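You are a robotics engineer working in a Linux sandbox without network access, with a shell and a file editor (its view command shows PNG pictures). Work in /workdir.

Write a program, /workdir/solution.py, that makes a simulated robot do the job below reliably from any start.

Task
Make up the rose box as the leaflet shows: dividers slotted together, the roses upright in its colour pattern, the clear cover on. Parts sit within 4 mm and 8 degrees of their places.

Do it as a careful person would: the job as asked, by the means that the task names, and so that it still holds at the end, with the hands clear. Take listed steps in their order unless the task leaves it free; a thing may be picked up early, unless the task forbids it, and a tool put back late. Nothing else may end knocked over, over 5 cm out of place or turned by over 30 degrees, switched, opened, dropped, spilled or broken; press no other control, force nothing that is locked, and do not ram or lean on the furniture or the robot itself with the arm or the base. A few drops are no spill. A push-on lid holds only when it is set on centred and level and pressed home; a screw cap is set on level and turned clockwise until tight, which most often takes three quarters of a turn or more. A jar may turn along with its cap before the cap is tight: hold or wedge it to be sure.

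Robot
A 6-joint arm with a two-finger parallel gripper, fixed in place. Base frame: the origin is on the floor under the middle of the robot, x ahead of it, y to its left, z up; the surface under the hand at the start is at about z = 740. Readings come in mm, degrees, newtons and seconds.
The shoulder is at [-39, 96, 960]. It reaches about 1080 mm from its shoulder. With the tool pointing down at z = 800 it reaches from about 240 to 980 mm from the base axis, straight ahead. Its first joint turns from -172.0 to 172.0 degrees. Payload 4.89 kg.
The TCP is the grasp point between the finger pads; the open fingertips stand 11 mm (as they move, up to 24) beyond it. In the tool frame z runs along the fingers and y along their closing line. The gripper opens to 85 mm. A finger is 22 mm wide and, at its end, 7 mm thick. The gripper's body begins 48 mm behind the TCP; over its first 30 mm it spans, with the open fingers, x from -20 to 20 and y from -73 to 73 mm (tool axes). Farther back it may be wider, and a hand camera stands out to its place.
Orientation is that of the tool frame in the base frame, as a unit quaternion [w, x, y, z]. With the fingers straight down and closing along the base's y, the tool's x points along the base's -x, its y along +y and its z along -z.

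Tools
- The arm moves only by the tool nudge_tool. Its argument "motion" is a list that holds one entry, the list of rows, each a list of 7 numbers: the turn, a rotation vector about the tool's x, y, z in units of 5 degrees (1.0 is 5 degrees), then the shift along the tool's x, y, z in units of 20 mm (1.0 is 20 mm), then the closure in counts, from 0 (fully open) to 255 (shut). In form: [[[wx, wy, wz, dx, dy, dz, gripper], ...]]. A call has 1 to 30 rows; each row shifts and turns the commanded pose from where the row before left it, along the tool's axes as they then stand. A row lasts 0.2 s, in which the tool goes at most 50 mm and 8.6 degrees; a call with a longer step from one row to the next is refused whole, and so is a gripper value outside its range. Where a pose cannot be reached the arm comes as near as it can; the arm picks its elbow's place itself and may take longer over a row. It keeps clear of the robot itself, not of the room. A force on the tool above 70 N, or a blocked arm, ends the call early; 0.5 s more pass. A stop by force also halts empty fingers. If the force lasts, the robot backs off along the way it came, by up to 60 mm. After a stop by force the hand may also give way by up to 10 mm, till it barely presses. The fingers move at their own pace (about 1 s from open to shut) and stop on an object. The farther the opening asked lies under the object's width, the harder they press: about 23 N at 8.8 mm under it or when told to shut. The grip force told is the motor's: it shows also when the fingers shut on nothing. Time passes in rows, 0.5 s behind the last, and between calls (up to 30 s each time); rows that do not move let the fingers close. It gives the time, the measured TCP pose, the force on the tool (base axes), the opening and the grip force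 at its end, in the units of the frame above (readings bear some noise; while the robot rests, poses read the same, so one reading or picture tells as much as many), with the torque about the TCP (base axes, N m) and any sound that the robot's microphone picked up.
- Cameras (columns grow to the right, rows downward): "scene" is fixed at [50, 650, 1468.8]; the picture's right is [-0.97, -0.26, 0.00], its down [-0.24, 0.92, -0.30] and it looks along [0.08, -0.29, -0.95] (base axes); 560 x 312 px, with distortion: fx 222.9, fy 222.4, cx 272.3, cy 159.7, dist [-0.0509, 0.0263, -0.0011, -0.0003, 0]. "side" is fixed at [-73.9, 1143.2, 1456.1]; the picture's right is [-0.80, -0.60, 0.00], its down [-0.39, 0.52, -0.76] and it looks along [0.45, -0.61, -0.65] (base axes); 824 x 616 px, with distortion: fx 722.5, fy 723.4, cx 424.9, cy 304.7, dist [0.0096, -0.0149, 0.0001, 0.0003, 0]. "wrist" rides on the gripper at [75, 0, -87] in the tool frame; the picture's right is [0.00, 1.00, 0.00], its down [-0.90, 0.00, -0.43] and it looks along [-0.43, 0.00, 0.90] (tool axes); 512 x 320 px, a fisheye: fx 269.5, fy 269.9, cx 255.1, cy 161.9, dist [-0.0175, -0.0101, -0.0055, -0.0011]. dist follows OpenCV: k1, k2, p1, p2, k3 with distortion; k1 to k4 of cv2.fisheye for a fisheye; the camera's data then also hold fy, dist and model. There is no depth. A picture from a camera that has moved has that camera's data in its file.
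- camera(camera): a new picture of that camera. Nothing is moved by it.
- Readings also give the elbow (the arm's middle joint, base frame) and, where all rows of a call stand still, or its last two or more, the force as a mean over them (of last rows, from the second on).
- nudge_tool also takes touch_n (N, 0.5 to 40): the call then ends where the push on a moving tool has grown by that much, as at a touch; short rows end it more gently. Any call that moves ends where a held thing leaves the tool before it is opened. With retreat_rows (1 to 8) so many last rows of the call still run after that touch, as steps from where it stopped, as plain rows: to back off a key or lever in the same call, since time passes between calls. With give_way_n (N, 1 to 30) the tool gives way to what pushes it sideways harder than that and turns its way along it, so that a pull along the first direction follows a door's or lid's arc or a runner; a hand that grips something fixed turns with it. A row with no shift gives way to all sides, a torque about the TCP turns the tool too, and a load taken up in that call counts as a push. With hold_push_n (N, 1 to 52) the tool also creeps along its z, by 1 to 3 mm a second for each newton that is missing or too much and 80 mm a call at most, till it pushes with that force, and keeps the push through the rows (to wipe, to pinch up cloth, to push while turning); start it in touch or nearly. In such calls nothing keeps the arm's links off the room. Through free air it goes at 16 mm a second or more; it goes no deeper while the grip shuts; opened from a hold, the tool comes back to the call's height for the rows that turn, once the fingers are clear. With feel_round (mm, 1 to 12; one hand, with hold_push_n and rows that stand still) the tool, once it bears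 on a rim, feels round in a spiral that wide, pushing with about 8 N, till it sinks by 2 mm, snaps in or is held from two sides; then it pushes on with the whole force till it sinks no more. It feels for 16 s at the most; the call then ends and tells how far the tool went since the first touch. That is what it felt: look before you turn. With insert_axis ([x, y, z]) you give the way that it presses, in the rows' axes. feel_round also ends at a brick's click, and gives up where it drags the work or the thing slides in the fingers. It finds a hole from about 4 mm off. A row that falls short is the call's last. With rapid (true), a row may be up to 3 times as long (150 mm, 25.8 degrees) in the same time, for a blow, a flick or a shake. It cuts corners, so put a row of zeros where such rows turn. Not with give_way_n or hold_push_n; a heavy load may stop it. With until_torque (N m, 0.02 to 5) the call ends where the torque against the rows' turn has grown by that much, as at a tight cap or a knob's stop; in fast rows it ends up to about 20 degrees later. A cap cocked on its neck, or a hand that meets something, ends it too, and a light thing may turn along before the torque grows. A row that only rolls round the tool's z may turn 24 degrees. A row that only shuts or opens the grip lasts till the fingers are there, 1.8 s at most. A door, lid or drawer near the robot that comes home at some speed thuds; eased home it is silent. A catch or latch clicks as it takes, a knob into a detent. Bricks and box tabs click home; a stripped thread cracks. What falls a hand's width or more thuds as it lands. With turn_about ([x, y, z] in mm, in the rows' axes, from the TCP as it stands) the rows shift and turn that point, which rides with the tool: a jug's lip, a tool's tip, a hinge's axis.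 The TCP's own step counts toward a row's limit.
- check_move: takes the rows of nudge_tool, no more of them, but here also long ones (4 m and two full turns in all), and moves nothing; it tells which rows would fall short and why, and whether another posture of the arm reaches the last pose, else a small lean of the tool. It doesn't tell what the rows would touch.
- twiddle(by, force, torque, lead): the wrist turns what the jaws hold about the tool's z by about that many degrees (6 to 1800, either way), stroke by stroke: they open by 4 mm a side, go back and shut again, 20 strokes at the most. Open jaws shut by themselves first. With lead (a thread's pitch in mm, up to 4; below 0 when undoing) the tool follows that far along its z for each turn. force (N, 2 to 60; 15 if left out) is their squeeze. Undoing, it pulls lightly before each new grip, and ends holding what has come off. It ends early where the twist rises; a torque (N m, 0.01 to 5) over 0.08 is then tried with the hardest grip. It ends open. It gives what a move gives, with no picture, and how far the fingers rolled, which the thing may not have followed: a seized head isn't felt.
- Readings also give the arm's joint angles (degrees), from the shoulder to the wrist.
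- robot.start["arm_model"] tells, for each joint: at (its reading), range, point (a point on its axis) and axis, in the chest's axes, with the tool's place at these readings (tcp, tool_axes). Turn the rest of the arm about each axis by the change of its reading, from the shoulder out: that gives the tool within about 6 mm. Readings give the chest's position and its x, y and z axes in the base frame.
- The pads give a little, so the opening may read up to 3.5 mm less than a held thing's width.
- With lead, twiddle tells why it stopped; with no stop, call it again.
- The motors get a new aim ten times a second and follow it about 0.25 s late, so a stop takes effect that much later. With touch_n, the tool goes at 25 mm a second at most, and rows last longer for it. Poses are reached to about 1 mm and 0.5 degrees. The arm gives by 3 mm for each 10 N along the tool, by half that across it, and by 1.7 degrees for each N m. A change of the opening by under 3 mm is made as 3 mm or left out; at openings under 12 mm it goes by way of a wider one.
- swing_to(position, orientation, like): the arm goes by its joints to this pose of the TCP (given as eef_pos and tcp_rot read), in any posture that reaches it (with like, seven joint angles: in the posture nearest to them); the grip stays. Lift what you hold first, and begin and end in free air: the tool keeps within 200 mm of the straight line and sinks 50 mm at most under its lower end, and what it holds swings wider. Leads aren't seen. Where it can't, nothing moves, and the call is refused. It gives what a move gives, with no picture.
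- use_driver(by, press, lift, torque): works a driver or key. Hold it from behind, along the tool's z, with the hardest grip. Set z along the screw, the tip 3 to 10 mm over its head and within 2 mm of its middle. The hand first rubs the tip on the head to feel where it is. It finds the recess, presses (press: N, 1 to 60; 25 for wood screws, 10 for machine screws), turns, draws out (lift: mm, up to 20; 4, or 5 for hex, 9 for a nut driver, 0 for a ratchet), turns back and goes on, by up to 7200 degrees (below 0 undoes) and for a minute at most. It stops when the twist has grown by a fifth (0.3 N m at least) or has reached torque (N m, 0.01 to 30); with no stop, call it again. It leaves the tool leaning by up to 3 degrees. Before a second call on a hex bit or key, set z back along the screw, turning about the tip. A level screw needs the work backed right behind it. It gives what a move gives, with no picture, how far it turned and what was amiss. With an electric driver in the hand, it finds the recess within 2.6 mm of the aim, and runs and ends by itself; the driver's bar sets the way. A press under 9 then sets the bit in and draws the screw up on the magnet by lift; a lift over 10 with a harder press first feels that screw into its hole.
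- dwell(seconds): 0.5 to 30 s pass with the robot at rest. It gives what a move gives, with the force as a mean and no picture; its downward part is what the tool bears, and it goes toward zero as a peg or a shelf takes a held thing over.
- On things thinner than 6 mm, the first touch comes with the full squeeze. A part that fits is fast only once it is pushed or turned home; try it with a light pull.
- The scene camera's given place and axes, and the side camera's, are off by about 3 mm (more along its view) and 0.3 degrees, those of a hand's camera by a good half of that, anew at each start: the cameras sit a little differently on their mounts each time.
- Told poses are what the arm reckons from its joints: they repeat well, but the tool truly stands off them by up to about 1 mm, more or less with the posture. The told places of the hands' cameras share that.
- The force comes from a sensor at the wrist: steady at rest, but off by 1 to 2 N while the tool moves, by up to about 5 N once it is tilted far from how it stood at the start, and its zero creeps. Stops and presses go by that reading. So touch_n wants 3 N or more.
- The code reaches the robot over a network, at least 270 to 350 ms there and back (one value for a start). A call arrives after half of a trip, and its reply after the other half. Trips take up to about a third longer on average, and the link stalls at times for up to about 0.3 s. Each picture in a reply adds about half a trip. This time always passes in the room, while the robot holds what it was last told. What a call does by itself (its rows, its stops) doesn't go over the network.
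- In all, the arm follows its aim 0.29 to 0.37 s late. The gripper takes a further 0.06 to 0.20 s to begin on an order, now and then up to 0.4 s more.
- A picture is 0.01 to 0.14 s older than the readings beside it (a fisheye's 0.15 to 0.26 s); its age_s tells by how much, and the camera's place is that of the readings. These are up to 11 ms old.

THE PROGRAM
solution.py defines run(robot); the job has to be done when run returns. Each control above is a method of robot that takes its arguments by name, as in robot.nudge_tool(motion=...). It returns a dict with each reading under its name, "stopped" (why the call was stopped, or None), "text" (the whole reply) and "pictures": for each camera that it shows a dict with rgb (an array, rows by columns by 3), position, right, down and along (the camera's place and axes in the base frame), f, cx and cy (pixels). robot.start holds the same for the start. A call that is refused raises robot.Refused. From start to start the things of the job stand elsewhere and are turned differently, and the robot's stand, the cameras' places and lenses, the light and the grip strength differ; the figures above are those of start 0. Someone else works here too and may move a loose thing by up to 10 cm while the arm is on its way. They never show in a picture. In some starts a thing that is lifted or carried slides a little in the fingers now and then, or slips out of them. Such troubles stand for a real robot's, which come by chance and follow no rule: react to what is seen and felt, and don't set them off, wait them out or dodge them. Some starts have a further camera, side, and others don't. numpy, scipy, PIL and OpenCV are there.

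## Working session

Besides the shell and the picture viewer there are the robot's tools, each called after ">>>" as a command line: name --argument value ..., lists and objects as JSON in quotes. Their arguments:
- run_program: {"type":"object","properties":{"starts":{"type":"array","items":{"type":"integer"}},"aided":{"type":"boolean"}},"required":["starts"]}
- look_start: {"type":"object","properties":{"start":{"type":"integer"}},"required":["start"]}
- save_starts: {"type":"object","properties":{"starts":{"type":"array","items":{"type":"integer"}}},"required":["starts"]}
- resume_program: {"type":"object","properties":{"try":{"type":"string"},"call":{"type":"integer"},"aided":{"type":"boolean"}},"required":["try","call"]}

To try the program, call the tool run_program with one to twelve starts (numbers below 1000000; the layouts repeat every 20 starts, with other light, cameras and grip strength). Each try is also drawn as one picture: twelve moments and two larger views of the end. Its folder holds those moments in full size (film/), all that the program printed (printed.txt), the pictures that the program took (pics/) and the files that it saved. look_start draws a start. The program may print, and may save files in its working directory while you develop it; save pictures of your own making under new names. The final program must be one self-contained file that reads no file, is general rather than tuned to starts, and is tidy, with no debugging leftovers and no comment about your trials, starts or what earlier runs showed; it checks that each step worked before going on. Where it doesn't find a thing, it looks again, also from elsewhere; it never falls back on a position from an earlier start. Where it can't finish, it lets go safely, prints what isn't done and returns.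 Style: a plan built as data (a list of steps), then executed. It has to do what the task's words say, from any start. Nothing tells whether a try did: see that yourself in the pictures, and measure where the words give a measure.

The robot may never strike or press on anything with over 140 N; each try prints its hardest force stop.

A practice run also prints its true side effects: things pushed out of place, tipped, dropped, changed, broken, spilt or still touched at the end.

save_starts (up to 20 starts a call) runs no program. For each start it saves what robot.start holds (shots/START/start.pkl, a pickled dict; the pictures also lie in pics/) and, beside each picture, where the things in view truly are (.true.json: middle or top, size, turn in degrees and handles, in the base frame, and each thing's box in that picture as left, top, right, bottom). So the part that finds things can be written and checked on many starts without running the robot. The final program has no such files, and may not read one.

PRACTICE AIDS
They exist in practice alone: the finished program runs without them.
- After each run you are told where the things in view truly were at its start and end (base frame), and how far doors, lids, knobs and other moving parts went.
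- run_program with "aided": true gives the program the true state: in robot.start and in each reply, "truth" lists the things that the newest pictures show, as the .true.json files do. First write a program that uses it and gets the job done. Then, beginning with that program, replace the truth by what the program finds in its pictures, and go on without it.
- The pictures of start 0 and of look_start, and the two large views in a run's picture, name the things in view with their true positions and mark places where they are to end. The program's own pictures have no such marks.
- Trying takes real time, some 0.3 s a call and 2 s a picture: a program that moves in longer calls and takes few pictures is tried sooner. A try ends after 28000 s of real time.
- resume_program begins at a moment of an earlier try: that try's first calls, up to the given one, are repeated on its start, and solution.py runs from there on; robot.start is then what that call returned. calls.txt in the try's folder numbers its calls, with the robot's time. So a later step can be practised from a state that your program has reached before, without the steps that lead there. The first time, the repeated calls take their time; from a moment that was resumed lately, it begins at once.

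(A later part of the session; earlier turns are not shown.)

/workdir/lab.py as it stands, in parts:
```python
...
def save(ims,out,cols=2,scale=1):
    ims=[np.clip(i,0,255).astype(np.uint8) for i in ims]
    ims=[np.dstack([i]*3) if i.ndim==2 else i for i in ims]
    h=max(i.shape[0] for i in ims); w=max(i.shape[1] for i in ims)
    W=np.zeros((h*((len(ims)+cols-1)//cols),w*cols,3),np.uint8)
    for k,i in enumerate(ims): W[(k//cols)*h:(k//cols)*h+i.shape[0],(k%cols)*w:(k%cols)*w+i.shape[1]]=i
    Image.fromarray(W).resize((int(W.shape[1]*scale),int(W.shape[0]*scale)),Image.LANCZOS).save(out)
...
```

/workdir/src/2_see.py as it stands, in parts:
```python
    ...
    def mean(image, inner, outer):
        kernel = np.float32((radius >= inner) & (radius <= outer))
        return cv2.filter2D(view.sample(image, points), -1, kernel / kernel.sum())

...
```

```bash
cd /workdir && sed -n 1,340p src/3_job.py
```

```text
# ---------------------------------------------------------------- the job

DIVIDER_BITE, DIVIDER_LEAD = 15.0, 80.0     # the grip's depth, and its distance from the near end
ROSE_OPEN, ROSE_GRIP = 52.0, 32.0           # paper roses bear only a light squeeze
ROSE_OPENINGS = (41.0, ROSE_OPEN)
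NUDGES = (0, 0.9, -0.9, 1.8, -1.8, 0.4, -0.4, 2.7, -2.7)    # sideways tries at a slot

Held = namedtuple("Held", "origin opening check")


def rose_obstacle(head):
    return Obstacle(Place(*head[:2], 0), (0, 0), HEAD_RADIUS + 1, head[2] + 17)


def level_obstacle(z):
    return Obstacle(Place(0, 0, 0), (1e4, 1e4), 0, z)


def rose_pose(head, axes, bite):
    """The pose that has a rose's head between the pads, `bite` short of the fingertips."""
    return Pose(head - axes[:, 2] * (tip_length(ROSE_GRIP) - bite), axes)


def divider_pose(place, length, top, lean=0.0):
    """The pose that has an upright divider between the pads."""
    axes = attitude(place.yaw, lean)
    tip = place.at(DIVIDER_LEAD - length / 2, 0, top - DIVIDER_BITE)
    return Pose(tip - axes[:, 2] * tip_length(DIVIDER_THICKNESS), axes)


class Job:
    """What is known of the work place, and the things that can be done there."""

    def __init__(self, robot):
        self.robot, self.arm = robot, Arm(robot)
        self.mount, self.tint = np.zeros(6), 1.0
        self.bench = self.box = self.cover = None
        self.views, self.dividers, self.roses, self.stale = [], [], [], True
        self.filled = set()             # the cells that have their rose
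        self.held = None                # the part in the hand
        self.rack_grasp = None          # the pose in which the latest divider was picked up

    # ---- looking

    def look(self):
        picture = self.robot.camera(camera="wrist")["pictures"]["wrist"]
        return View(picture, self.mount, self.arm.pose, self.arm.width, self.tint)

    def look_from(self, pose, z=TRAVEL):
        if not self.held:
            self.arm.opening = WIDEST
        self.arm.travel(self.arm.within_reach(pose), z)
        return self.look()

    def look_down_on(self, point, z):
        """A view from straight above a point, or from as near to that as the arm gets."""
        outward = self.arm.outward(point)
        poses = [camera_pose(np.array([*point[:2], z]), outward + by) for by in (0, 60, 100, 140)]
        return self.look_from(next(filter(self.arm.reaches, poses), poses[-1]), z)

    def box_candidates(self):
        """Points at which the box may be, from ever further looks."""
        arm = self.arm
        if self.box:
            yield self.box.at()[:2]
        else:
            yield from spot_box([View(picture) for picture in self.robot.start["pictures"].values()], arm.base)[:3]
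        ahead = arm.outward(arm.pose.position)
        for by in (0, 50, -50, 100, -100):
            heading = np.clip(ahead + by, -130, 130)
            view = self.look_from(Pose(arm.base * [1, 1, 0] + 380 * direction(heading) + (SURVEY + 50) * UP,
                                       attitude(heading, 20)), SURVEY)
            scene = View(self.robot.camera(camera="scene")["pictures"]["scene"])
            yield from spot_box([view, scene], arm.base)[:2]

    def search_for_box(self):
        for point in self.box_candidates():
            pose = camera_pose(np.array([*point, SURVEY]), self.arm.outward(point))
            view = self.look_from(pose.moved(-110 * direction(pose.heading)), SURVEY)
            fit = fit_mount([view], search_box(view, point))
            if fit:
                return fit[0].facing(self.box.yaw if self.box else self.arm.easier(fit[0], fit[0].yaw + 90) + 90)
        raise Setback("the box isn't to be seen")

    def find_box(self):
        """Find the box, and use its rim to learn how the hand's camera sits on its mount."""
        box = self.search_for_box()
        views = [self.look_from(Pose(box.at(z=z), attitude(box.yaw - 90 + by)), z)
                 for by, z in ((-90, 900), (0, 900), (90, 900), (0, 850))]
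        fit = fit_mount(views, box)
        if not fit:
            raise Setback("the box's rim doesn't show in all views")
        (self.box, self.mount), self.tint = fit, measure_tint(views)
        self.bench = self.box
        note("box", self.box, "mount", self.mount)

    def measure_box(self, viewpoint, z):
        """Measure the box anew from the pose `viewpoint()`, and give that view."""
        for _ in range(4):
            view = self.look_from(viewpoint(), z)
            box = fit_box(view, self.box)
            note("  box", box)
            if box:
                self.box, shift = box, apart(box, self.box)
                if shift < 3:
                    return view
            elif self.held:
                break
            else:
                self.box = self.search_for_box()
        raise Setback("the box isn't where it was")

    def look_into_box(self, along=0.0, across=50.0):
        return self.measure_box(lambda: camera_pose(self.box.at(0.7 * along, across + 30, TRAVEL), self.box.yaw - 90),
                                TRAVEL - 20)

    def in_box(self, point, margin=0.0):
        return bool(np.all(np.abs(self.box.local(point)) < np.add(RIM_HALF, margin)))

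    def on_bench(self, point):
        """Whether a point lies before the leaflet, which stands behind the box."""
        return self.bench.local(point)[1] > -175

    def loose_dividers(self, view):
        return [blob for blob in spot_dividers(view) if self.on_bench(blob.place) and not self.in_box(blob.place, 20)
                and not (self.cover and apart(blob.place, self.cover) < 130)]

    def survey(self, wide=False):
        """Look over the work place along the box's long axis and note where the parts are."""
        if self.views:
            self.look_into_box()
        spots = [(along, 80) for along in (-330, -150, 30, 210, 390)]
        if wide:
            spots += [(570, 80), *((along, -50) for along in (540, 380, 220, 60, -100, -260, -420)), (-510, 80),
                      *((along, 190) for along in (-330, -150, 30, 210, 390))]
        self.views, self.dividers, self.roses, self.stale = [], [], [], False
        for spot in spots:
            point = self.bench.at(*spot, SURVEY)
            heading = self.arm.easier(point, self.bench.yaw)
            self.views.append(self.look_from(Pose(point + 15 * direction(heading), attitude(heading)), SURVEY))
        seen = [(apart(rose.head, view.position), rose) for view in self.views for rose in spot_roses(view)
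                if self.on_bench(rose.head)]
        for _, rose in sorted(seen, key=lambda entry: entry[0]):
            if all(apart(rose.head, other.head) > 32 for other in self.roses):
                self.roses.append(rose)
        self.cover = search_cover(self.views, self.box, 650)
        blobs = [blob for view in self.views for blob in self.loose_dividers(view)]
        for blob in sorted(blobs, key=lambda blob: 2 * blob.width - blob.length):
            if all(apart(blob.place, other) > 70 for other in self.dividers):
                self.dividers.append(blob.place)
        note("survey", self.dividers, self.cover, len(self.roses), [(r.colour[0], r.head[:2].round()) for r in self.roses])

    def searching(self, find):
        """The result of `find()`, with a new and then a wider survey as long as it gives none."""
        for wide in (False, True) if self.stale else (None, False, True):
            if wide is not None:
                self.survey(wide)
            found = find()
            if found:
                return found
        raise Setback("the part isn't to be seen")

    def obstacles(self, but=None):
        """All that stands on the table, but for the rose whose head is at `but`."""
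        a, b = RIM_HALF
        things = [Obstacle(self.box, RIM_HALF, 0, FLOOR + DIVIDER_HEIGHT)]
        things += [Obstacle(self.box.shifted(side * a, 0), (0, b), WALL + 2.5, RIM) for side in (-1, 1)]
        things += [Obstacle(self.box.shifted(0, side * b), (a, 0), WALL + 2.5, RIM) for side in (-1, 1)]
        heads = [rose.head for rose in self.roses] + [self.box.at(*cell, FLOOR + HEAD_HEIGHT) for cell in self.filled]
        things += [rose_obstacle(head) for head in heads if but is None or apart(head, but) > 28]
        if self.cover:
            things += [Obstacle(self.cover, COVER_HALF, 2, MAT + COVER_HEIGHT)]
        return things

    # ---- handling

    def take(self, pose, opening, grip, check):
        """Go down to a pose from just above it, shut to `grip` and see with `check()` that the part is held."""
        arm = self.arm
        if arm.move(pose, 5, touch=4):
            raise Setback("the fingers met something on the way down")
        for width in (grip, grip - 3):
            arm.set_opening(width)
            if check():
                self.held = Held(arm.aim, opening, check)
                return
        arm.set_opening(opening)
        raise Setback("the fingers hold nothing")

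    def check_hold(self):
        if not self.held.check():
            raise Setback("the part has slipped out of the fingers")

    def let_go(self):
        self.arm.set_opening(self.held.opening)
        self.held = None
        self.arm.move(self.arm.within_reach(self.arm.aim.moved(40 * UP)), 14)

    def recover(self):
        """Put back what the hand still holds and get it clear."""
        arm, self.stale = self.arm, True
        for _ in range(3):
            try:
                if self.held and self.held.check():
                    arm.rise(arm.aim.position[2] + 40, 10)
                    arm.travel(arm.within_reach(self.held.origin.moved(65 * UP)), COVER_TRAVEL, 25)
                    arm.move(self.held.origin, 4, touch=5)
                if self.held:
                    self.let_go()
                return arm.rise(TRAVEL)
            except Setback:
                continue

    # ---- the dividers

    def measure_divider(self, near, length):
        """The place of an upright divider of this length about `near`, seen along its plane, or None."""
        top = MAT + DIVIDER_HEIGHT
        for aside in (0, 40, -80, 0, 0):
            near = near.facing(self.arm.outward(near))
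            view = self.look_from(camera_pose(near.at(-100, 0, TRAVEL + 10), near.yaw))
            blobs = self.loose_dividers(view)
            note("  blobs", blobs)
            if not blobs:
                return None
            fitting = [blob.place for blob in blobs if abs(blob.length - length) < 14 and blob.width < 22]
            if not fitting:
                near = max(blobs, key=lambda blob: blob.length).place.shifted(0, aside)
                continue
            near = min(fitting, key=lambda place: apart(place, near)).facing(view.pose.heading)
            if abs(near.local(view.position)[1]) < 30 and abs(wrap(near.yaw - view.pose.heading)) < 4:
                line = fit_top_edge(view, near, top, (8 - length / 2, length / 2 - 30), 5)
                place = line and fit_near_end(view, line, length, top, 8)
                if place and abs(place.local(view.position)[1]) < 8:
                    self.dividers = [place] + [other for other in self.dividers if apart(other, place) > 30]
                    return place
                near = place or near
        return None

    def find_divider(self, length):
        return next(filter(None, (self.measure_divider(near, length) for near in self.dividers)), None)

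    def slot_divider(self, length, along, across):
        """See to it that a divider stands in its slot, down on the floor of the box."""
        def slot():
            place = self.box.shifted(along, across, 0 if length == LONG else 90)
            return place.facing(self.arm.outward(place))

        top = FLOOR + DIVIDER_HEIGHT
        if not (self.stale and fit_top_edge(self.look_into_box(along, across), slot(), top, (-60, 60), 4)):
            self.move_divider(self.searching(lambda: self.find_divider(length)), length, slot)
        proud = self.press_home(slot(), top)
        if proud > 2.5:
            self.take_divider(divider_pose(slot(), length, top + proud))
            self.held = self.held._replace(origin=self.rack_grasp)
        if abs(proud) > 2.5:
            raise Setback("the divider isn't down in its slot")

    def take_divider(self, grasp):
        arm = self.arm
        arm.opening = 16
        arm.travel(grasp.moved(30 * UP), TRAVEL - 20)
        self.take(grasp, 16, 0, lambda: 1.2 < arm.width < 5)

    def move_divider(self, place, length, slot):
        """Take the divider at `place`, measure it in the hand and slot it in at `slot()`."""
        arm, top = self.arm, MAT + DIVIDER_HEIGHT
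        note("divider", place)
        lean = next((lean for lean in (0, 8, 16)
                     if arm.reaches(*(divider_pose(where, length, top + 60, lean) for where in (place, slot())))), 24)
        self.take_divider(divider_pose(place, length, top, lean))
        grasp = self.rack_grasp = arm.pose
        arm.move(arm.aim.moved(35 * UP), 10)
        view = self.measure_box(lambda: grasp.carrying(place, slot().shifted(-12)).moved(70 * UP), TRAVEL - 20)
        self.check_hold()
        top += view.pose.position[2] - grasp.position[2]
        held = place_in_hand(place, grasp, view.pose)
        line = fit_top_edge(view, held, top, (4 - length / 2, DIVIDER_LEAD - 22 - length / 2), 3)
        measured = line and fit_near_end(view, line, length, top, 7)
        note("  held", held, measured)
        if not measured:
            raise Setback("the divider has shifted in the hand")
        measured = measured.shifted(-length / 2, 0, (held.yaw - measured.yaw) / 2).shifted(length / 2)
        self.insert(view.pose.carrying(measured, slot()).moved((FLOOR + DIVIDER_HEIGHT - top) * UP), slot(), length)
        box = fit_box(self.look(), self.box, walls=2)
        note("  seated in", box)
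        if not box:
            raise Setback("the box isn't where it was")
        self.let_go()

    def insert(self, seat, slot, length):
        """Dip the near end into the box and slide it up to its wall, then feel each end into its slot."""
        arm, corner, side = self.arm, slot.at(-length / 2, 0, FLOOR), direction(slot.yaw + 90)
        mouth = FLOOR + SLOT_DEPTH[length]

        def pose(z, rise=0.0, near=0.0, far=0.0, gap=0.0):
            """The near end's foot at height `z`, the far end `rise` higher, each so far to the side."""
            tilted = seat.turned(-side, np.degrees(rise / length), corner)
            swung = tilted.turned(UP, np.degrees((far - near) / length), corner)
            return swung.moved(gap * direction(slot.yaw) + near * side + (z - FLOOR) * UP)

        arm.move(pose(RIM + 6, 12, gap=1.5), 20)
        if arm.move(pose(RIM - 6, 12, gap=1.5), 3, touch=4):
            raise Setback("the divider met the rim")
        arm.move(pose(RIM - 6, 12, gap=-0.8), 1.2, touch=6)
        for near in NUDGES:
            arm.move(pose(RIM - 6, 0, near, near, -0.4), 3, touch=5)
            if not arm.move(pose(mouth - 7, 10, near, near, 0.2), 3, touch=3.5) and abs(arm.force[2]) < 4:
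                break
        else:
            raise Setback("the divider's near end doesn't find its slot")
        for far in np.add(near, NUDGES):
            if far != near:
                arm.move(pose(mouth - 7, 12, near, far, 0.2), 4)
            arm.move(pose(FLOOR - 2, 0, near, far), 3, touch=5)
            note("  insert", near, far, arm.pose.position - seat.position, arm.force)
            if arm.pose.position[2] < seat.position[2] + 5:
                return
        raise Setback("the divider's far end doesn't find its slot")

    def press_home(self, place, top):
        """Press with the shut fingertips, and give how far above `top` they meet the part."""
        arm = self.arm
        for lean in (0, 8, 16, 24):
            axes = attitude(place.yaw, lean)
            pose = Pose(place.at(z=top + 11 * np.sin(np.radians(lean))) - tip_length(0) * axes[:, 2], axes)
            if arm.reaches(pose):
                break
        arm.opening = 0
        arm.travel(arm.within_reach(pose.moved(32 * UP)), arm.aim.position[2])
        arm.move(pose.moved(-5 * UP), 5, touch=6)
        proud = arm.pose.position[2] - pose.position[2]
        note("  pressed", proud)
        arm.move(arm.aim.moved(30 * UP), 15)
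        return proud

    # ---- the roses
```

```bash
cd /workdir && sed -n 340,660p src/3_job.py; cat src/9_dev.py; cat lab.py; cat build.sh exp.sh show.sh; nproc
```

```text
    def rose_grip(self, head, lean, bite, obstacles):
        """The reachable pose at an upright rose that leaves the fingers the most room, or None."""
        arm, best = self.arm, (-np.inf, None)
        for by in range(0, 360, 15):
            pose = rose_pose(head, attitude(self.box.yaw + by, lean), bite)
            if arm.reaches(pose, pose.moved(45 * UP)):
                room = clearances(pose, ROSE_OPENINGS, obstacles)
                merit = np.minimum(room, 9).sum() - abs(wrap(pose.heading - arm.outward(head))) / 150
                if room.min() > 1.5 and merit > best[0]:
                    best = merit, pose
        return best[1]

    def measure_rose(self, guess):
        """Measure a rose from above and from aside; None if none of its colour is there."""
        for _ in range(3):
            above = self.look_down_on(guess.head, TRAVEL - 25)
            seen = spot_roses(above)
            self.roses = [rose for rose in self.roses if apart(rose.head, guess.head) > 30
                          and all(apart(rose.head, other.head) > 30 for other in seen)]
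            self.roses += [rose for rose in seen if self.on_bench(rose.head) and not self.in_filled_cell(rose.head)]
            like = [rose for rose in self.roses if rose.colour == guess.colour
                    and any(rose is other for other in seen) and apart(rose.head, guess.head) < 120]
            if not like:
                return None
            rose = min(like, key=lambda rose: apart(rose.head, guess.head))
            if apart(rose.head, guess.head) < 20:
                aside = self.look_from(above.pose.moved(-60 * direction(above.pose.heading)), TRAVEL - 25)
                second = fit_head(aside, rose.colour, rose.head)
                if second is not None:
                    head, miss = cross_sights([above, aside], [rose.head, second])
                    note("  rose", rose.colour, rose.head, head, miss)
                    if miss < 2 and TABLE + 12 < head[2] < RIM + 50:
                        return Rose(rose.colour, head, fit_axis([above, aside], head))
            guess = rose
        return None

    def in_filled_cell(self, point):
        return any(apart(point, self.box.at(*cell)) < 20 for cell in self.filled)

    def find_rose(self, colour):
        """A loose rose of this colour; one that has fallen into the box goes first."""
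        tried = []
        while True:
            guesses = [rose for rose in self.roses if rose.colour == colour and not self.in_filled_cell(rose.head)
                       and all(apart(rose.head, point) > 20 for point in tried)]
            if not guesses:
                return None
            guess = min(guesses, key=lambda rose: apart(rose.head, self.box))
            tried.append(guess.head)
            rose = self.measure_rose(guess)
            if rose:
                return rose

    def take_rose(self, rose, pose):
        arm = self.arm
        arm.opening = ROSE_OPEN
        arm.travel(pose.moved(38 * UP), TRAVEL - 25)
        self.take(pose, ROSE_OPEN - 2, ROSE_GRIP, lambda: arm.grip > 0.7)
        self.roses = [other for other in self.roses if apart(other.head, rose.head) > 28]
        arm.move(arm.within_reach(arm.aim.moved(45 * UP)), 15)
        self.check_hold()

    def put_rose(self, colour, pose, head):
        """Set the held rose down, which the given pose brings with its head to `head`."""
        arm = self.arm
        arm.travel(pose.moved(62 * UP), TRAVEL - 20)
        self.check_hold()
        arm.move(pose.moved(12 * UP), 5, touch=3.5) or arm.move(pose.moved(-0.5 * UP), 3, touch=3.5)
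        note("  put", arm.pose.position - pose.position, arm.width, arm.grip)
        if arm.pose.position[2] > pose.position[2] + 14:
            raise Setback("the rose met something on the way down")
        self.let_go()
        self.roses.append(Rose(colour, head, UP))

    def free_spot(self):
        """A bare point of the mat, well away from everything, at which the arm moves freely."""
        grid = Grid(self.box, 600, 5.0)
        points = grid.at(MAT)
        bare = np.max([view.sample(is_mat(view) * view.clear, points) for view in self.views], 0) > 0.5
        room = cv2.distanceTransform(cv2.morphologyEx(np.uint8(bare), cv2.MORPH_CLOSE, np.ones((3, 3))), cv2.DIST_L2, 3) * grid.cell
        apart_from = np.min([obstacle.distance(points) for obstacle in self.obstacles()], 0)
        radius = np.linalg.norm(grid.xy - self.arm.base[:2], axis=-1)
        merit = np.minimum(np.minimum(room * 2, apart_from), 90) - 0.3 * np.maximum(np.abs(radius - 620) - 100, 0)
        spot = points.reshape(-1, 3)[np.where(room > 30, merit, -1e3).argmax()]
        note("  spot", spot, merit.max())
        return spot

    def stand_up(self, rose):
        """Stand a fallen rose on a free spot; one that is hard to get at is first laid down there."""
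        arm, azimuth = self.arm, bearing(rose.axis)
        spot, tilt = self.free_spot(), np.degrees(np.arccos(rose.axis[2]))
        others = self.obstacles(rose.head)
        ground = [level_obstacle(max(rose.head[2] - HEAD_HEIGHT, TABLE if rose.head[2] < MAT + 17 else MAT))]

        def usable(pose, obstacles):
            return (arm.reaches(pose, pose.moved(45 * UP)) and pose.axes[2, 2] < -0.6
                    and clearances(pose, ROSE_OPENINGS, obstacles).min() > 2)

        grasps = [rose_pose(rose.head, attitude(azimuth + by + flip, lean), 8)
                  for by in (0, 15, -15, 30, -30, 50, -50) for flip in (180, 0) for lean in range(-45, 46, 5)]
        grasps = [pose for pose in grasps if usable(pose, others + ground)]
        note("  stand up", azimuth, tilt, len(grasps))
        for end_tilt, height in ((0, HEAD_HEIGHT), (LYING_TILT, HEAD_RADIUS + 0.5)):
            head = spot + height * UP
            spins = range(0, 360, 20) if end_tilt == 0 else [arm.outward(spot) + 180 + by - azimuth for by in (0, 30, -30)]
            ways = [(grasp, grasp.turned(direction(azimuth - 90), tilt - end_tilt, rose.head)
                     .turned(UP, spin, rose.head).moved(head - rose.head)) for grasp in grasps for spin in spins]
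            ways.sort(key=lambda way: max(way[0].axes[2, 2], way[1].axes[2, 2]) + abs(way[1].axes[2, 1])
                      + abs(arm.posture(way[1])[1]) / 2000)
            for grasp, goal in ways:
                if usable(goal, others + [level_obstacle(MAT)]):
                    self.take_rose(rose, grasp)
                    arm.rise(TRAVEL)
                    self.put_rose(rose.colour, goal, head)
                    return
        raise Setback("the fallen rose can't be got at")

    def rose_in_cell(self, colour, cell):
        """Look into a cell, note whether its rose stands in the middle, and give the rose, if any."""
        view = self.look_into_box(*cell)
        middle = self.box.at(*cell, FLOOR + HEAD_HEIGHT)
        head = fit_in_cell(view, colour, middle)
        note("  in cell", cell, None if head is None else self.box.local(head) - cell)
        self.filled.discard(cell)
        if head is None:
            return None
        self.roses = [rose for rose in self.roses if apart(rose.head, head) > 28]
        if apart(head, middle) < 2.6:
            self.filled.add(cell)
        return Rose(colour, head, UP)

    def set_rose(self, colour, along, across):
        """See to it that a rose of this colour stands in the middle of a cell."""
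        cell = (along, across)
        for attempt in range(8):
            rose = (attempt or self.stale or cell in self.filled) and self.rose_in_cell(colour, cell)
            if cell in self.filled:
                return
            rose = rose or self.searching(lambda: self.find_rose(colour))
            if rose.axis[2] < 0.97:
                self.stand_up(rose)
            else:
                self.move_rose(rose, cell)
        raise Setback("the rose doesn't get into its place")

    def move_rose(self, rose, cell):
        def target():
            return self.box.at(*cell, FLOOR + HEAD_HEIGHT)

        rest = min((TABLE, FLOOR if self.in_box(rose.head) else MAT), key=lambda z: abs(z + HEAD_HEIGHT - rose.head[2]))
        head = np.array([*rose.head[:2], np.clip(rest + HEAD_HEIGHT, rose.head[2] - 3, rose.head[2] + 3)])
        for lean, bite in [(lean, bite) for lean in (0, 8, 16, 24, 32) for bite in (5, 1, -1.5)]:
            source, goal = (self.rose_grip(point, lean, bite, self.obstacles(head)) for point in (head, target()))
            if source and goal:
                break
        else:
            raise Setback("there is no way to grip the rose")
        note("  grip", lean, bite, source.heading, goal.heading)
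        self.take_rose(rose, source)
        self.look_into_box(cell[0])
        goal = self.rose_grip(target(), lean, bite, self.obstacles())
        if not goal:
            raise Setback("the cell can't be got at")
        self.put_rose(rose.colour, goal, target())

    # ---- the cover

    def find_cover(self):
        """The cover's place and the height of its top, seen from two sides."""
        guess = self.cover
        if not guess:
            return None
        outward = self.arm.outward(guess)
        views = [self.look_from(camera_pose(guess.at(z=SURVEY - 20) - 70 * direction(outward + by), outward + by), SURVEY - 20)
                 for by in (90, -90)]
        self.cover = search_cover(views, guess, 270)
        fit = self.cover and fit_cover(views, self.cover, MAT + COVER_HEIGHT, 8, 6)
        note("cover", self.cover, fit)
        return fit if fit and apart(fit[0], guess) < 40 else None

    def cover_grasp(self, cover, top, across=False, lean=0, back=0.0, skew=0.0):
        """A pose at the bow, which is gripped across its width or else over its length."""
        heading = self.arm.easier(cover, cover.yaw + (90 if across else 0))
        point = cover.at() - back * direction(heading)
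        axes = attitude(heading - skew * np.sign(wrap(heading - self.arm.outward(cover))), lean)
        tip = tip_length(BOW if across else KNOT)
        position = point - axes[:, 2] * (tip - 8)
        position[2] = top + 3.5 + tip * np.cos(np.radians(lean)) + 11 * np.sin(np.radians(lean))
        return Pose(position, axes)

    def take_cover(self, pose, across):
        arm, width = self.arm, BOW if across else KNOT
        arm.opening = opening = min(width + 30, WIDEST)
        arm.travel(pose.moved(30 * UP), TRAVEL)
        self.take(pose, opening, 0, lambda: abs(arm.width - width) < 8)

    def put_cover_on(self):
        """See to it that the cover sits down on the box."""
        for _ in range(6):
            cover, top = self.searching(self.find_cover)
            if apart(cover, self.box) < 6 and abs(top - LEDGE - COVER_HEIGHT) < 3.5:
                return
            ways = sorted(((across, lean) for lean in range(0, 46, 5) for across in (False, True)),
                          key=lambda way: way[1] + 25 * way[0])
            way = next((way for way in ways if self.arm.reaches(self.cover_grasp(cover, top + 30, *way),
                                                                self.cover_grasp(self.box, top + 60, *way))), None)
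            note("  way", way)
            if way:
                self.move_cover(cover, top, way)
            else:
                self.draw_cover_near(cover, top)
        raise Setback("the cover doesn't get onto the box")

    def move_cover(self, cover, top, way):
        """Take the cover by its bow, measure it in the hand and feel it down over the box."""
        arm = self.arm
        self.take_cover(self.cover_grasp(cover, top, *way), way[0])
        grasp = arm.pose
        lift = COVER_TRAVEL - 27 - top
        arm.move(arm.within_reach(arm.aim.moved(25 * UP)), 8)

        def above_box():
            pose = self.cover_grasp(self.box, top + lift, *way)
            return pose.moved(-(60 - way[1] * 3) * direction(pose.heading))

        view = self.measure_box(above_box, grasp.position[2] + lift)
        self.check_hold()
        held = place_in_hand(cover, grasp, view.pose)
        top += view.pose.position[2] - grasp.position[2]
        fit = fit_cover([view], held, top, 6, 0.5)
        note("  held", held, top, fit)
        if not fit:
            raise Setback("the cover has shifted in the hand")
        seat = view.pose.carrying(fit[0], self.box.facing(fit[0].yaw)).moved((LEDGE + COVER_HEIGHT - top) * UP)
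        arm.move(seat.at_height(view.pose.position[2]), 15)
        for radius, angle in [(0, 0)] + [(radius, angle) for radius in (2, 4) for angle in (0, 180, 90, 270, 45, 225, 135, 315)]:
            aside = seat.moved(radius * direction(self.box.yaw + angle))
            arm.move(aside.moved((RIM - LEDGE + 6) * UP), 5, touch=6)
            arm.move(aside.moved(-4 * UP), 3, touch=7)
            note("  lowered", radius, angle, arm.pose.position - seat.position, arm.force)
            if arm.pose.position[2] < seat.position[2] + 8:
                self.let_go()
                self.cover = self.box
                return
        raise Setback("the cover doesn't go down over the box")

    def draw_cover_near(self, cover, top):
        """Take the near end of the bow of a far cover and set the cover down a little nearer."""
        arm = self.arm
        ways = [(across, lean, 0 if across else 24, skew)
                for skew in (0, 8, 16, 24) for lean in (35, 45) for across in (False, True)]
        way = next((way for way in ways if arm.reaches(self.cover_grasp(cover, top + 15, *way))), None)
        note("  draw near", way)
        if not way:
            raise Setback("the cover is out of reach")
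        self.take_cover(self.cover_grasp(cover, top, *way), way[0])
        outward = arm.outward(cover)
        spin = np.clip(wrap(outward - arm.aim.heading), -25, 25)
        rim = np.array([point for line in rim_lines(self.box) for point in np.linspace(*line, 12)]) * [1, 1, 0]
        goals = [Place(*(cover.at() - 70 * direction(outward + by))[:2], cover.yaw + part * spin)
                 for by in (0, 20, -20, 40, -40) for part in (1, 0)]
        goal = max(goals, key=lambda place: min(Obstacle(place, COVER_HALF, 0, 0).distance(rim).min(), 30))
        arm.move(arm.aim.carrying(cover, goal).moved(2 * UP), 6, touch=20)
        self.let_go()
        self.cover = goal

    def withdraw(self):
        self.recover()
        self.arm.rise(SURVEY)


# ---------------------------------------------------------------- the plan

Step = namedtuple("Step", "name action arguments")
HALF = PITCH / 2
PATTERN = {
    "white": [(-HALF, 0), (HALF, 0)],
    "pink": [(-HALF, -PITCH), (HALF, -PITCH), (-3 * HALF, 0), (3 * HALF, 0), (-HALF, PITCH), (HALF, PITCH)],
    "red": [(along, across) for across in (-PITCH, PITCH) for along in (-3 * HALF, 3 * HALF)],
}
PLAN = [
    Step("find the box", Job.find_box, ()),
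    Step("find the parts", Job.survey, ()),
    *(Step("slot in a long divider", Job.slot_divider, (LONG, 0, across)) for across in (-HALF, HALF)),
    *(Step("slot in a short divider", Job.slot_divider, (SHORT, along, 0)) for along in (0, -PITCH, PITCH)),
    *(Step(f"set a {colour} rose", Job.set_rose, (colour, *cell)) for colour, cells in PATTERN.items() for cell in cells),
    *(Step(f"check a {colour} rose", Job.set_rose, (colour, *cell)) for colour, cells in PATTERN.items() for cell in cells),
    Step("put the cover on", Job.put_cover_on, ()),
]
ATTEMPTS = 4


def carry_out(job, step):
    for _ in range(ATTEMPTS):
        try:
            note("STEP", step.name, step.arguments)
            step.action(job, *step.arguments)
            return True
        except Setback as setback:
            note("SETBACK", setback)
            print(f"{step.name}: {setback}"[:120])
            job.recover()
    return False


def run(robot):
    job = Job(robot)
    for index, step in enumerate(PLAN):
        if not carry_out(job, step):
            print("Not done:", "; ".join(step.name for step in PLAN[index:])[:100])
            break
    job.withdraw()


import json as _json, traceback as _tb
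np.set_printoptions(suppress=True,precision=2,linewidth=220)
_F=open('dev.txt','w')
def note(*a):
    def f(x):
        if isinstance(x,Place): return 'P(%.1f,%.1f,%.2f)'%tuple(x)
        if isinstance(x,(float,np.floating)): return '%.2f'%x
        if isinstance(x,(list,tuple)): return '('+' '.join(f(y) for y in x)+')'
        return str(x)
    print(*[f(x) for x in a],file=_F,flush=True)
class _Log:
    def __init__(s,r): s._r=r; s.start=r.start; s.Refused=r.Refused; s.n=0; s.last=r.start; s.f=open('log.jsonl','w'); s.truth=r.start.get('truth')
    def __getattr__(s,name):
        def call(**kw):
            r=getattr(s._r,name)(**kw); s.n+=1
            if 'truth' in r: s.truth=r['truth']
            if 'eef_pos' in r:
                s.last=r
                extra={k:v for k,v in kw.items() if k!='motion'}
                note('   #%d'%s.n,'t',r['t'],str(r['eef_pos']),'F',str(r['contact_force']),'M',str(r['moment']),'w',r['gripper_width'],r['finger_force'],extra or '',(r['stopped'] or '')[:120], str([l for l in r['text'].split('\n') if 'sound' in l or 'short' in l or 'felt' in l] or ''))
            if name=='camera':
                p=r['pictures'][kw['camera']]
                s.f.write(_json.dumps({'n':s.n,'cam':kw['camera'],'pos':[float(x) for x in p['position']],'eef':s.last['eef_pos'],'rot':s.last['tcp_rot'],'w':s.last['gripper_width'],'truth':r.get('truth'),'mount':[float(x) for x in _JOB[0].mount] if _JOB else [0]*6})+'\n'); s.f.flush()
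                note('   #%d'%s.n,'picture',kw['camera'])
            return r
        return call
_JOB=[]
_init=Job.__init__
def _i(self,*a,**k): _init(self,*a,**k); _JOB[:]=[self]
Job.__init__=_i
_run=run
def run(robot):
    try: _run(_Log(robot))
    except Exception:
        note(_tb.format_exc()); raise
import json, glob, pickle, numpy as np, cv2, sys
from PIL import Image
np.set_printoptions(suppress=True,precision=2,linewidth=220)
def note(*a): print(*a)
exec(open('src/1_core.py').read()); exec(open('src/2_see.py').read())
def loadpic(f):
    d=json.load(open(f[:-4]+'.json')); d['rgb']=np.array(Image.open(f).convert('RGB')); return d
def views(run,mount=np.zeros(6)):
    fs=sorted(glob.glob(f'runs/{run}/pics/*_wrist.png'))
    fs=[f for f in fs if not f.endswith('000_wrist.png')]
    L=[json.loads(l) for l in open(f'runs/{run}/log.jsonl')]
    L=[l for l in L if l['cam']=='wrist']
    out=[]
    for f,l in zip(fs[-len(L):],L):
        w,x,y,z=l['rot']
        v=View(loadpic(f),np.array(l.get('mount',mount),float),Pose(np.array(l['eef']),Rotation.from_quat([x,y,z,w]).as_matrix()),l['w']); v.file=f; v.log=l
        out.append(v)
    t=measure_tint(out[:5])
    for v in out: v.rgb=np.float32(v.rgb/t); v.tint=t
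    return out
def truth(s):
    T={}
    for f in glob.glob(f'shots/{s}/**/*.true.json',recursive=True):
        d=json.load(open(f))
        for t in (d if isinstance(d,list) else d.get('things',[])): T[t['name']]=t
    return T
def save(ims,out,cols=2,scale=1):
    ims=[np.clip(i,0,255).astype(np.uint8) for i in ims]
    ims=[np.dstack([i]*3) if i.ndim==2 else i for i in ims]
    h=max(i.shape[0] for i in ims); w=max(i.shape[1] for i in ims)
    W=np.zeros((h*((len(ims)+cols-1)//cols),w*cols,3),np.uint8)
    for k,i in enumerate(ims): W[(k//cols)*h:(k//cols)*h+i.shape[0],(k%cols)*w:(k%cols)*w+i.shape[1]]=i
    Image.fromarray(W).resize((int(W.shape[1]*scale),int(W.shape[0]*scale)),Image.LANCZOS).save(out)
MOUNTS={0:[0.05,1.24,1.49,.2,-.17,-.03],6:[1.14,-.12,.29,.2,.15,.03],9:[.33,1.94,2.45,.1,-.18,-.02],15:[.53,-1.12,.91,.15,-.15,-.01],16:[1.38,-.38,-1.82,.03,-.34,-.02]}
cat src/1_core.py src/2_see.py src/3_job.py src/9_dev.py > solution.py && python3 -m py_compile solution.py
cat src/1_core.py src/2_see.py src/3_job.py src/4_exp.py src/9_dev.py > solution.py && python3 -m py_compile solution.py
# usage: show.sh run  -> condensed log
grep -v "^   #" runs/$1/dev.txt | grep -v "blobs\|^  box" | cut -c1-${2:-150}
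2
```

View /workdir/start0/pics/000_side.png

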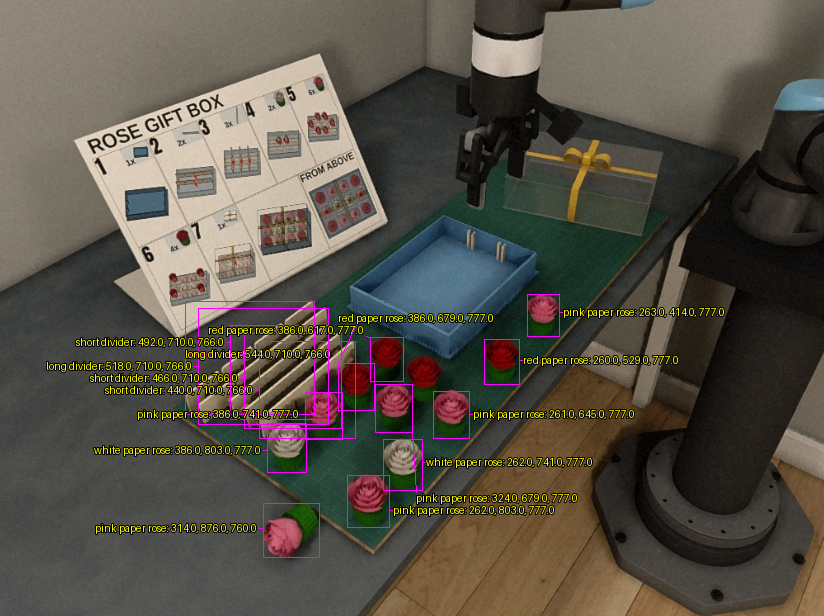

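```bash
cd /workdir && ls runs && ls runs/013_start30 | head; ls runs/013_start30/film | head -20; sh show.sh 013_start30 130 | tail -40
```

```text
002_start0
003_start0
004_start0
005_start0
005_start10
005_start15
005_start16
005_start6
005_start9
006_start0
007_start0
008_start0
009_start0
010_start0
011_start0
012_start0
012_start15
012_start6
012_start9
013_start21
013_start25
013_start26
013_start30
013_start32
013_start36
013_start43
013_start47
014_start21
015_start21
016_start47
017_start21
017_start22
017_start23
017_start24
017_start30
017_start47
018_start21
018_start23
018_start24
019_start21
019_start47
020_start23
020_start47
021_start21
021_start23
021_start24
021_start30
021_start47
calls.txt
dev.txt
film
film.png
log.jsonl
pics
printed.txt
solution.py
00_0s.png
01_41s.png
02_64s.png
03_100s.png
04_140s.png
05_175s.png
06_245s.png
07_308s.png
08_430s.png
09_598s.png
10_662s.png
11_767s.png
  in cell (29.00 0) [ 1.7  -0.45]
STEP check a pink rose (pink -29.00 -58.00)
  in cell (-29.00 -58.00) [-0.37  1.02]
STEP check a pink rose (pink 29.00 -58.00)
  in cell (29.00 -58.00) [-1.09  0.14]
STEP check a pink rose (pink -87.00 0)
  in cell (-87.00 0) [ 1.19 -0.04]
STEP check a pink rose (pink 87.00 0)
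  in cell (87.00 0) [-0.03  0.43]
STEP check a pink rose (pink -29.00 58.00)
  in cell (-29.00 58.00) [-0.1   0.24]
STEP check a pink rose (pink 29.00 58.00)
  in cell (29.00 58.00) [-0.23 -0.36]
STEP check a red rose (red -87.00 -58.00)
  in cell (-87.00 -58.00) [ 0.03 -0.21]
STEP check a red rose (red 87.00 -58.00)
  in cell (87.00 -58.00) [ 0.05 -1.03]
STEP check a red rose (red -87.00 58.00)
  in cell (-87.00 58.00) [1.57 0.27]
STEP check a red rose (red 87.00 58.00)
  in cell (87.00 58.00) [-0.27  1.06]
STEP put the cover on ()
cover P(1061.0,-167.4,126.00) (P(1060.3,-169.0,125.21) 815.12)
  way (False 40)
  held P(817.4,-7.4,134.71) 898.72 (P(816.4,-2.0,136.58) 898.72)
  lowered 0 0 [ 0.42 -0.26 40.02] [ 0.4 -0.6 -0.8]
  lowered 2 0 [-1.38  2.14 39.82] [ 0.4 -0.4  0.6]
  lowered 2 180 [ 0.72 -1.86 40.12] [ 0.1 -0.2 -1.4]
  lowered 2 90 [-1.28 -1.06 39.62] [-0.3 -0.2  0.6]
  lowered 2 270 [ 1.92  1.44 40.02] [ 0.5 -0.3 -2.1]
  lowered 2 45 [-1.98 -0.56 39.82] [ 0.6 -0.8 -2. ]
  lowered 2 225 [ 1.52  0.64 39.82] [ 0.1 -0.3 -2.3]
  lowered 2 135 [ 0.52 -2.56 39.92] [-0.1 -0.7 -2. ]
  lowered 2 315 [ 0.02  2.54 39.92] [ 0.5 -1.6 -1.8]
  lowered 4 0 [-3.68  2.74 36.82] [ 0.5 -0.5 -1.9]
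  lowered 4 180 [ 3.42 -2.66 39.82] [ 0.6 -0.1 -1.3]
  lowered 4 90 [-2.78 -2.96 39.12] [ 0.7 -1.1 -2.6]
  lowered 4 270 [ 2.82  2.64 32.42] [ 1.3 -0.6 -2.4]
  lowered 4 45 [-4.28  0.54  4.72] [-1.1  0.3 -3. ]
cover P(773.6,29.4,132.00) (P(772.8,30.9,132.72) 820.41)
```

```bash
cd /workdir && ls shots | tr '\n' ' '; ls shots/1; ls shots/1/pics; ls shots/*/pics/*side.png | wc -l; ls v | tr '\n' ' '
```

```text
0 1 10 11 12 13 14 15 16 17 18 19 2 3 4 5 6 7 8 9 pics
start.pkl
000_scene.json
000_scene.png
000_scene.true.json
000_side.json
000_side.png
000_side.true.json
000_wrist.json
000_wrist.png
000_wrist.true.json
20
a.png b.png cov.png held.png leaf7.png m.png side0.png side1.png side2.png side3.png 
```

```bash
cd /workdir && cat > t31.py <<'E'
from lab import *
ims=[]
for s in range(20):
    im=np.array(Image.open(f'shots/{s}/pics/000_side.png').convert('RGB'))
    g=im.mean(2); sat=im.max(2).astype(int)-im.min(2)
    m=np.uint8((g>0.75*np.percentile(g,99.5)))
    m=cv2.morphologyEx(m,cv2.MORPH_CLOSE,np.ones((9,9)))
    n,l,st,_=cv2.connectedComponentsWithStats(m)
    k=1+st[1:,4].argmax(); x,y,w,h=st[k,:4]
    c=im[max(y-5,0):y+h+5,max(x-5,0):x+w+5]
    f=min(380/c.shape[1],300/c.shape[0])
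    c=cv2.resize(c,None,fx=f,fy=f,interpolation=cv2.INTER_CUBIC); c=np.ascontiguousarray(c)
    cv2.putText(c,str(s),(5,20),0,0.7,(255,255,0),2)
    ims.append(c)
save(ims,'v/a.png',5,1)
E
python3 t31.py
```

```text
(no output)
```

View /workdir/v/a.png

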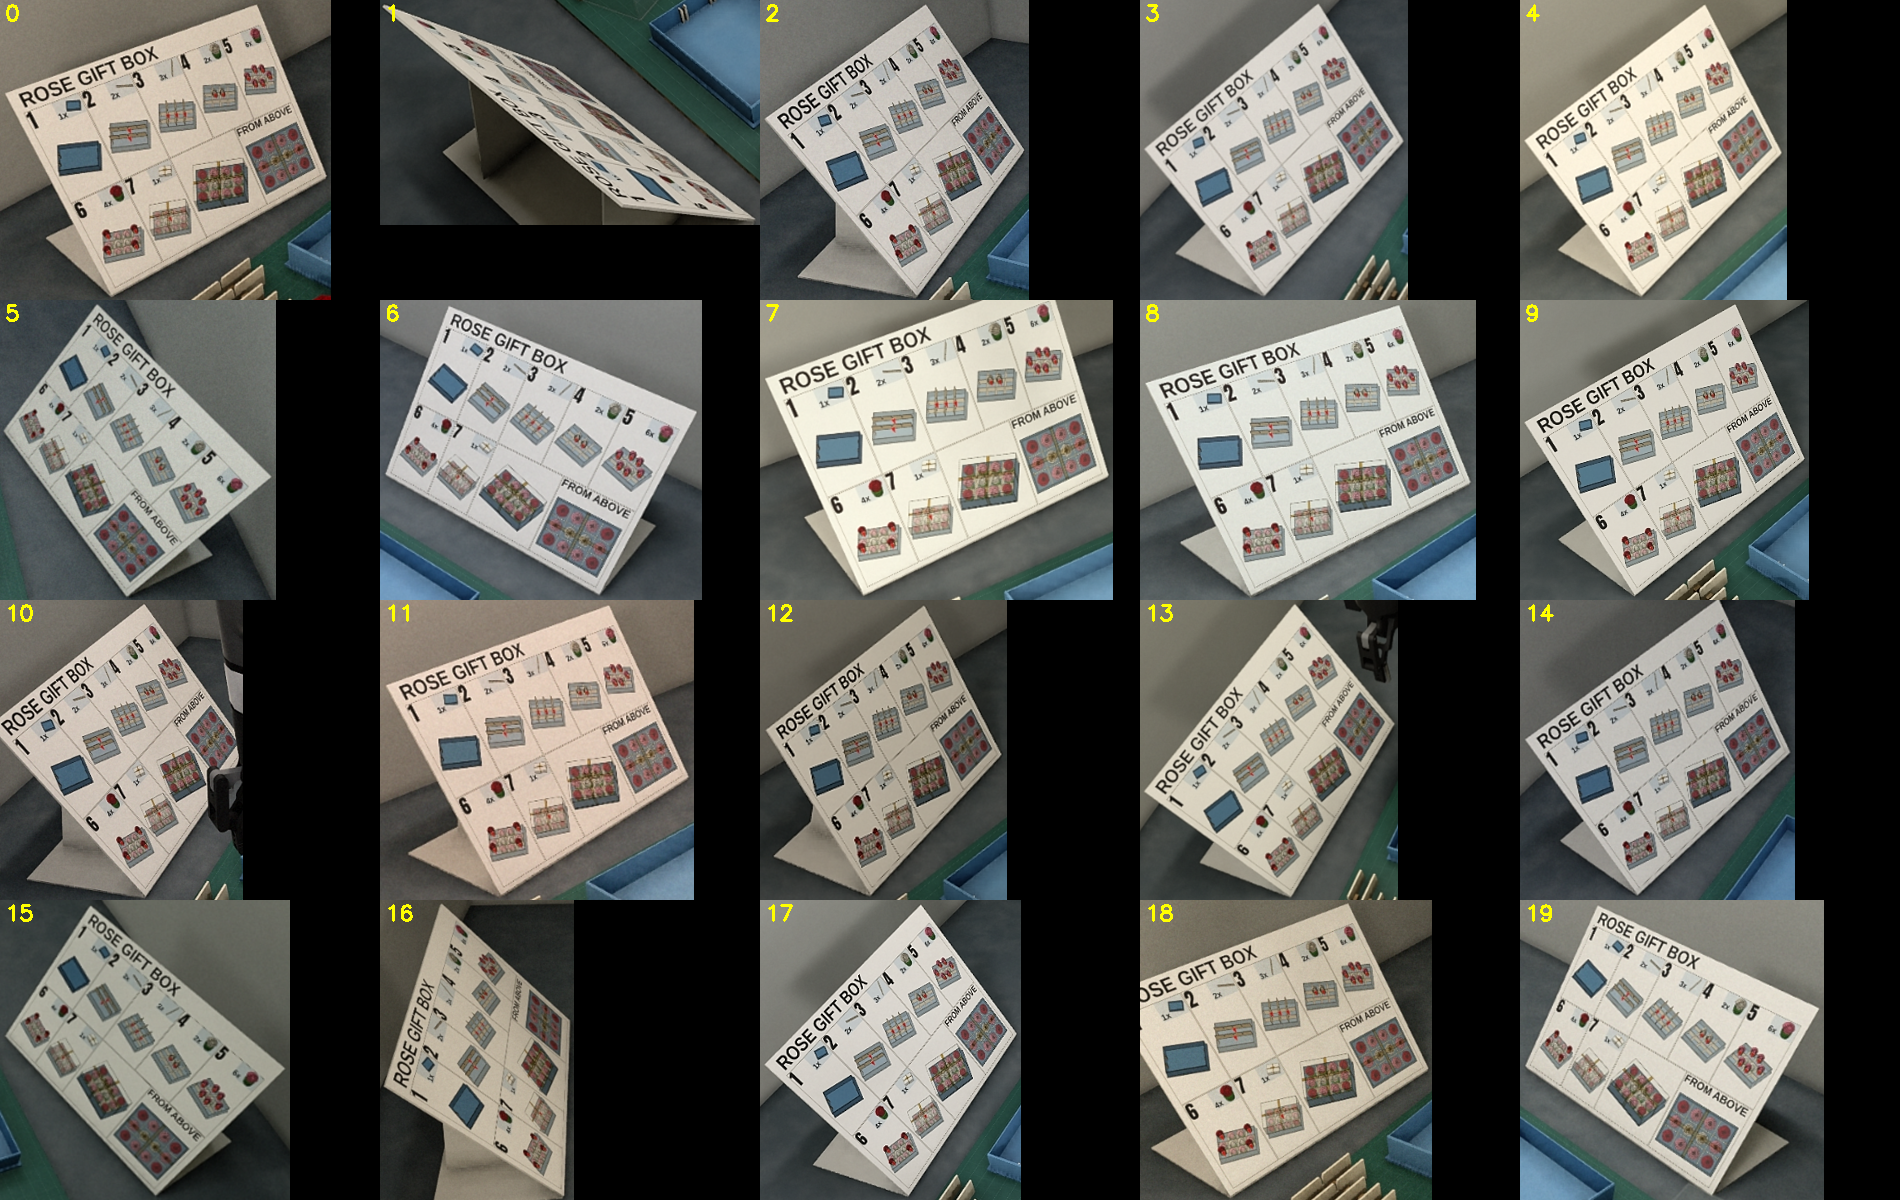

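```bash
cd /workdir && for s in 30 25 26 47 43 21; do echo == $s; awk '/STEP put the cover/{f=1} f' runs/013_start$s/dev.txt | grep -v "^   #[0-9]* t " | cut -c1-140 | grep -v lowered | head -16;  awk '/STEP put the cover/{f=1} f' runs/013_start$s/dev.txt | grep lowered | tail -1; done
```

```text
== 30
STEP put the cover on ()
   #384 picture wrist
   #386 picture wrist
cover P(1061.0,-167.4,126.00) (P(1060.3,-169.0,125.21) 815.12)
  way (False 40)
   #392 picture wrist
  box P(776.6,35.4,134.87)
  held P(817.4,-7.4,134.71) 898.72 (P(816.4,-2.0,136.58) 898.72)
   #425 picture wrist
   #427 picture wrist
cover P(773.6,29.4,132.00) (P(772.8,30.9,132.72) 820.41)
  lowered 4 45 [-4.28  0.54  4.72] [-1.1  0.3 -3. ]
== 25
STEP put the cover on ()
   #362 picture wrist
   #364 picture wrist
cover P(558.7,-821.9,93.00) (P(557.8,-823.2,92.16) 816.75)
  way (False 15)
   #370 picture wrist
  box None
SETBACK the box isn't where it was
STEP put the cover on ()
   #378 picture wrist
  box P(673.4,-524.0,90.00)
   #380 picture wrist
   #382 picture wrist
   #384 picture wrist
   #386 picture wrist
   #388 picture wrist
== 26
STEP put the cover on ()
   #407 picture wrist
   #409 picture wrist
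cover P(703.2,-823.5,81.00) (P(702.8,-823.4,80.86) 814.58)
  way None
  draw near (False 45 24 8)
   #417 picture wrist
   #419 picture wrist
cover P(656.8,-768.3,105.00) (P(656.0,-769.7,103.41) 814.70)
  way (False 20)
   #425 picture wrist
  box None
SETBACK the box isn't where it was
STEP put the cover on ()
   #433 picture wrist
  box P(723.1,-473.8,90.14)
== 47
STEP put the cover on ()
   #360 picture wrist
   #362 picture wrist
cover P(453.2,90.1,126.00) (P(453.3,91.7,124.48) 814.93)
  way (False 0)
   #368 picture wrist
  box P(424.1,424.9,89.83)
  held P(424.5,365.3,269.51) 897.13 (P(424.2,364.9,269.44) 897.13)
   #375 picture wrist
   #377 picture wrist
cover P(424.1,424.9,90.00) (P(425.0,424.9,89.93) 819.61)
  lowered 0 0 [-0.07  0.1  -1.07] [-0.3  0.7 -1.7]
== 43
STEP put the cover on ()
   #395 picture wrist
  box P(422.1,425.7,89.75)
   #397 picture wrist
   #399 picture wrist
   #401 picture wrist
   #403 picture wrist
   #405 picture wrist
survey (P(194.3,550.9,90.00)) P(432.1,111.7,60.00) 11 ((p [365. 398.]) (p [365. 457.]) (w [427. 401.]) (w [427. 459.]) (r [364. 517.]) (r [3
   #407 picture wrist
   #409 picture wrist
cover P(432.1,111.7,60.00) (P(432.3,111.7,58.76) 816.39)
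  way (False 0)
   #415 picture wrist
  box P(421.9,425.9,89.79)
  held P(420.7,365.9,90.03) 897.09 (P(421.7,365.6,89.93) 897.09)
  lowered 0 0 [-0.04 -0.38  0.19] [-0.7 -0.5 -2.4]
== 21
STEP put the cover on ()
   #507 picture wrist
   #509 picture wrist
cover P(1095.4,-94.1,153.00) (P(1093.5,-96.2,154.33) 814.62)
  way (False 35)
   #515 picture wrist
  box P(846.1,106.4,134.62)
  held P(877.7,74.1,134.33) 898.52 (P(877.8,74.1,134.19) 898.52)
   #522 picture wrist
   #524 picture wrist
cover P(846.1,106.4,135.00) (P(846.0,106.9,134.76) 818.90)
  lowered 0 0 [ 0.71 -0.09 -1.48] [ 3.5 -0.7  4.4]
```

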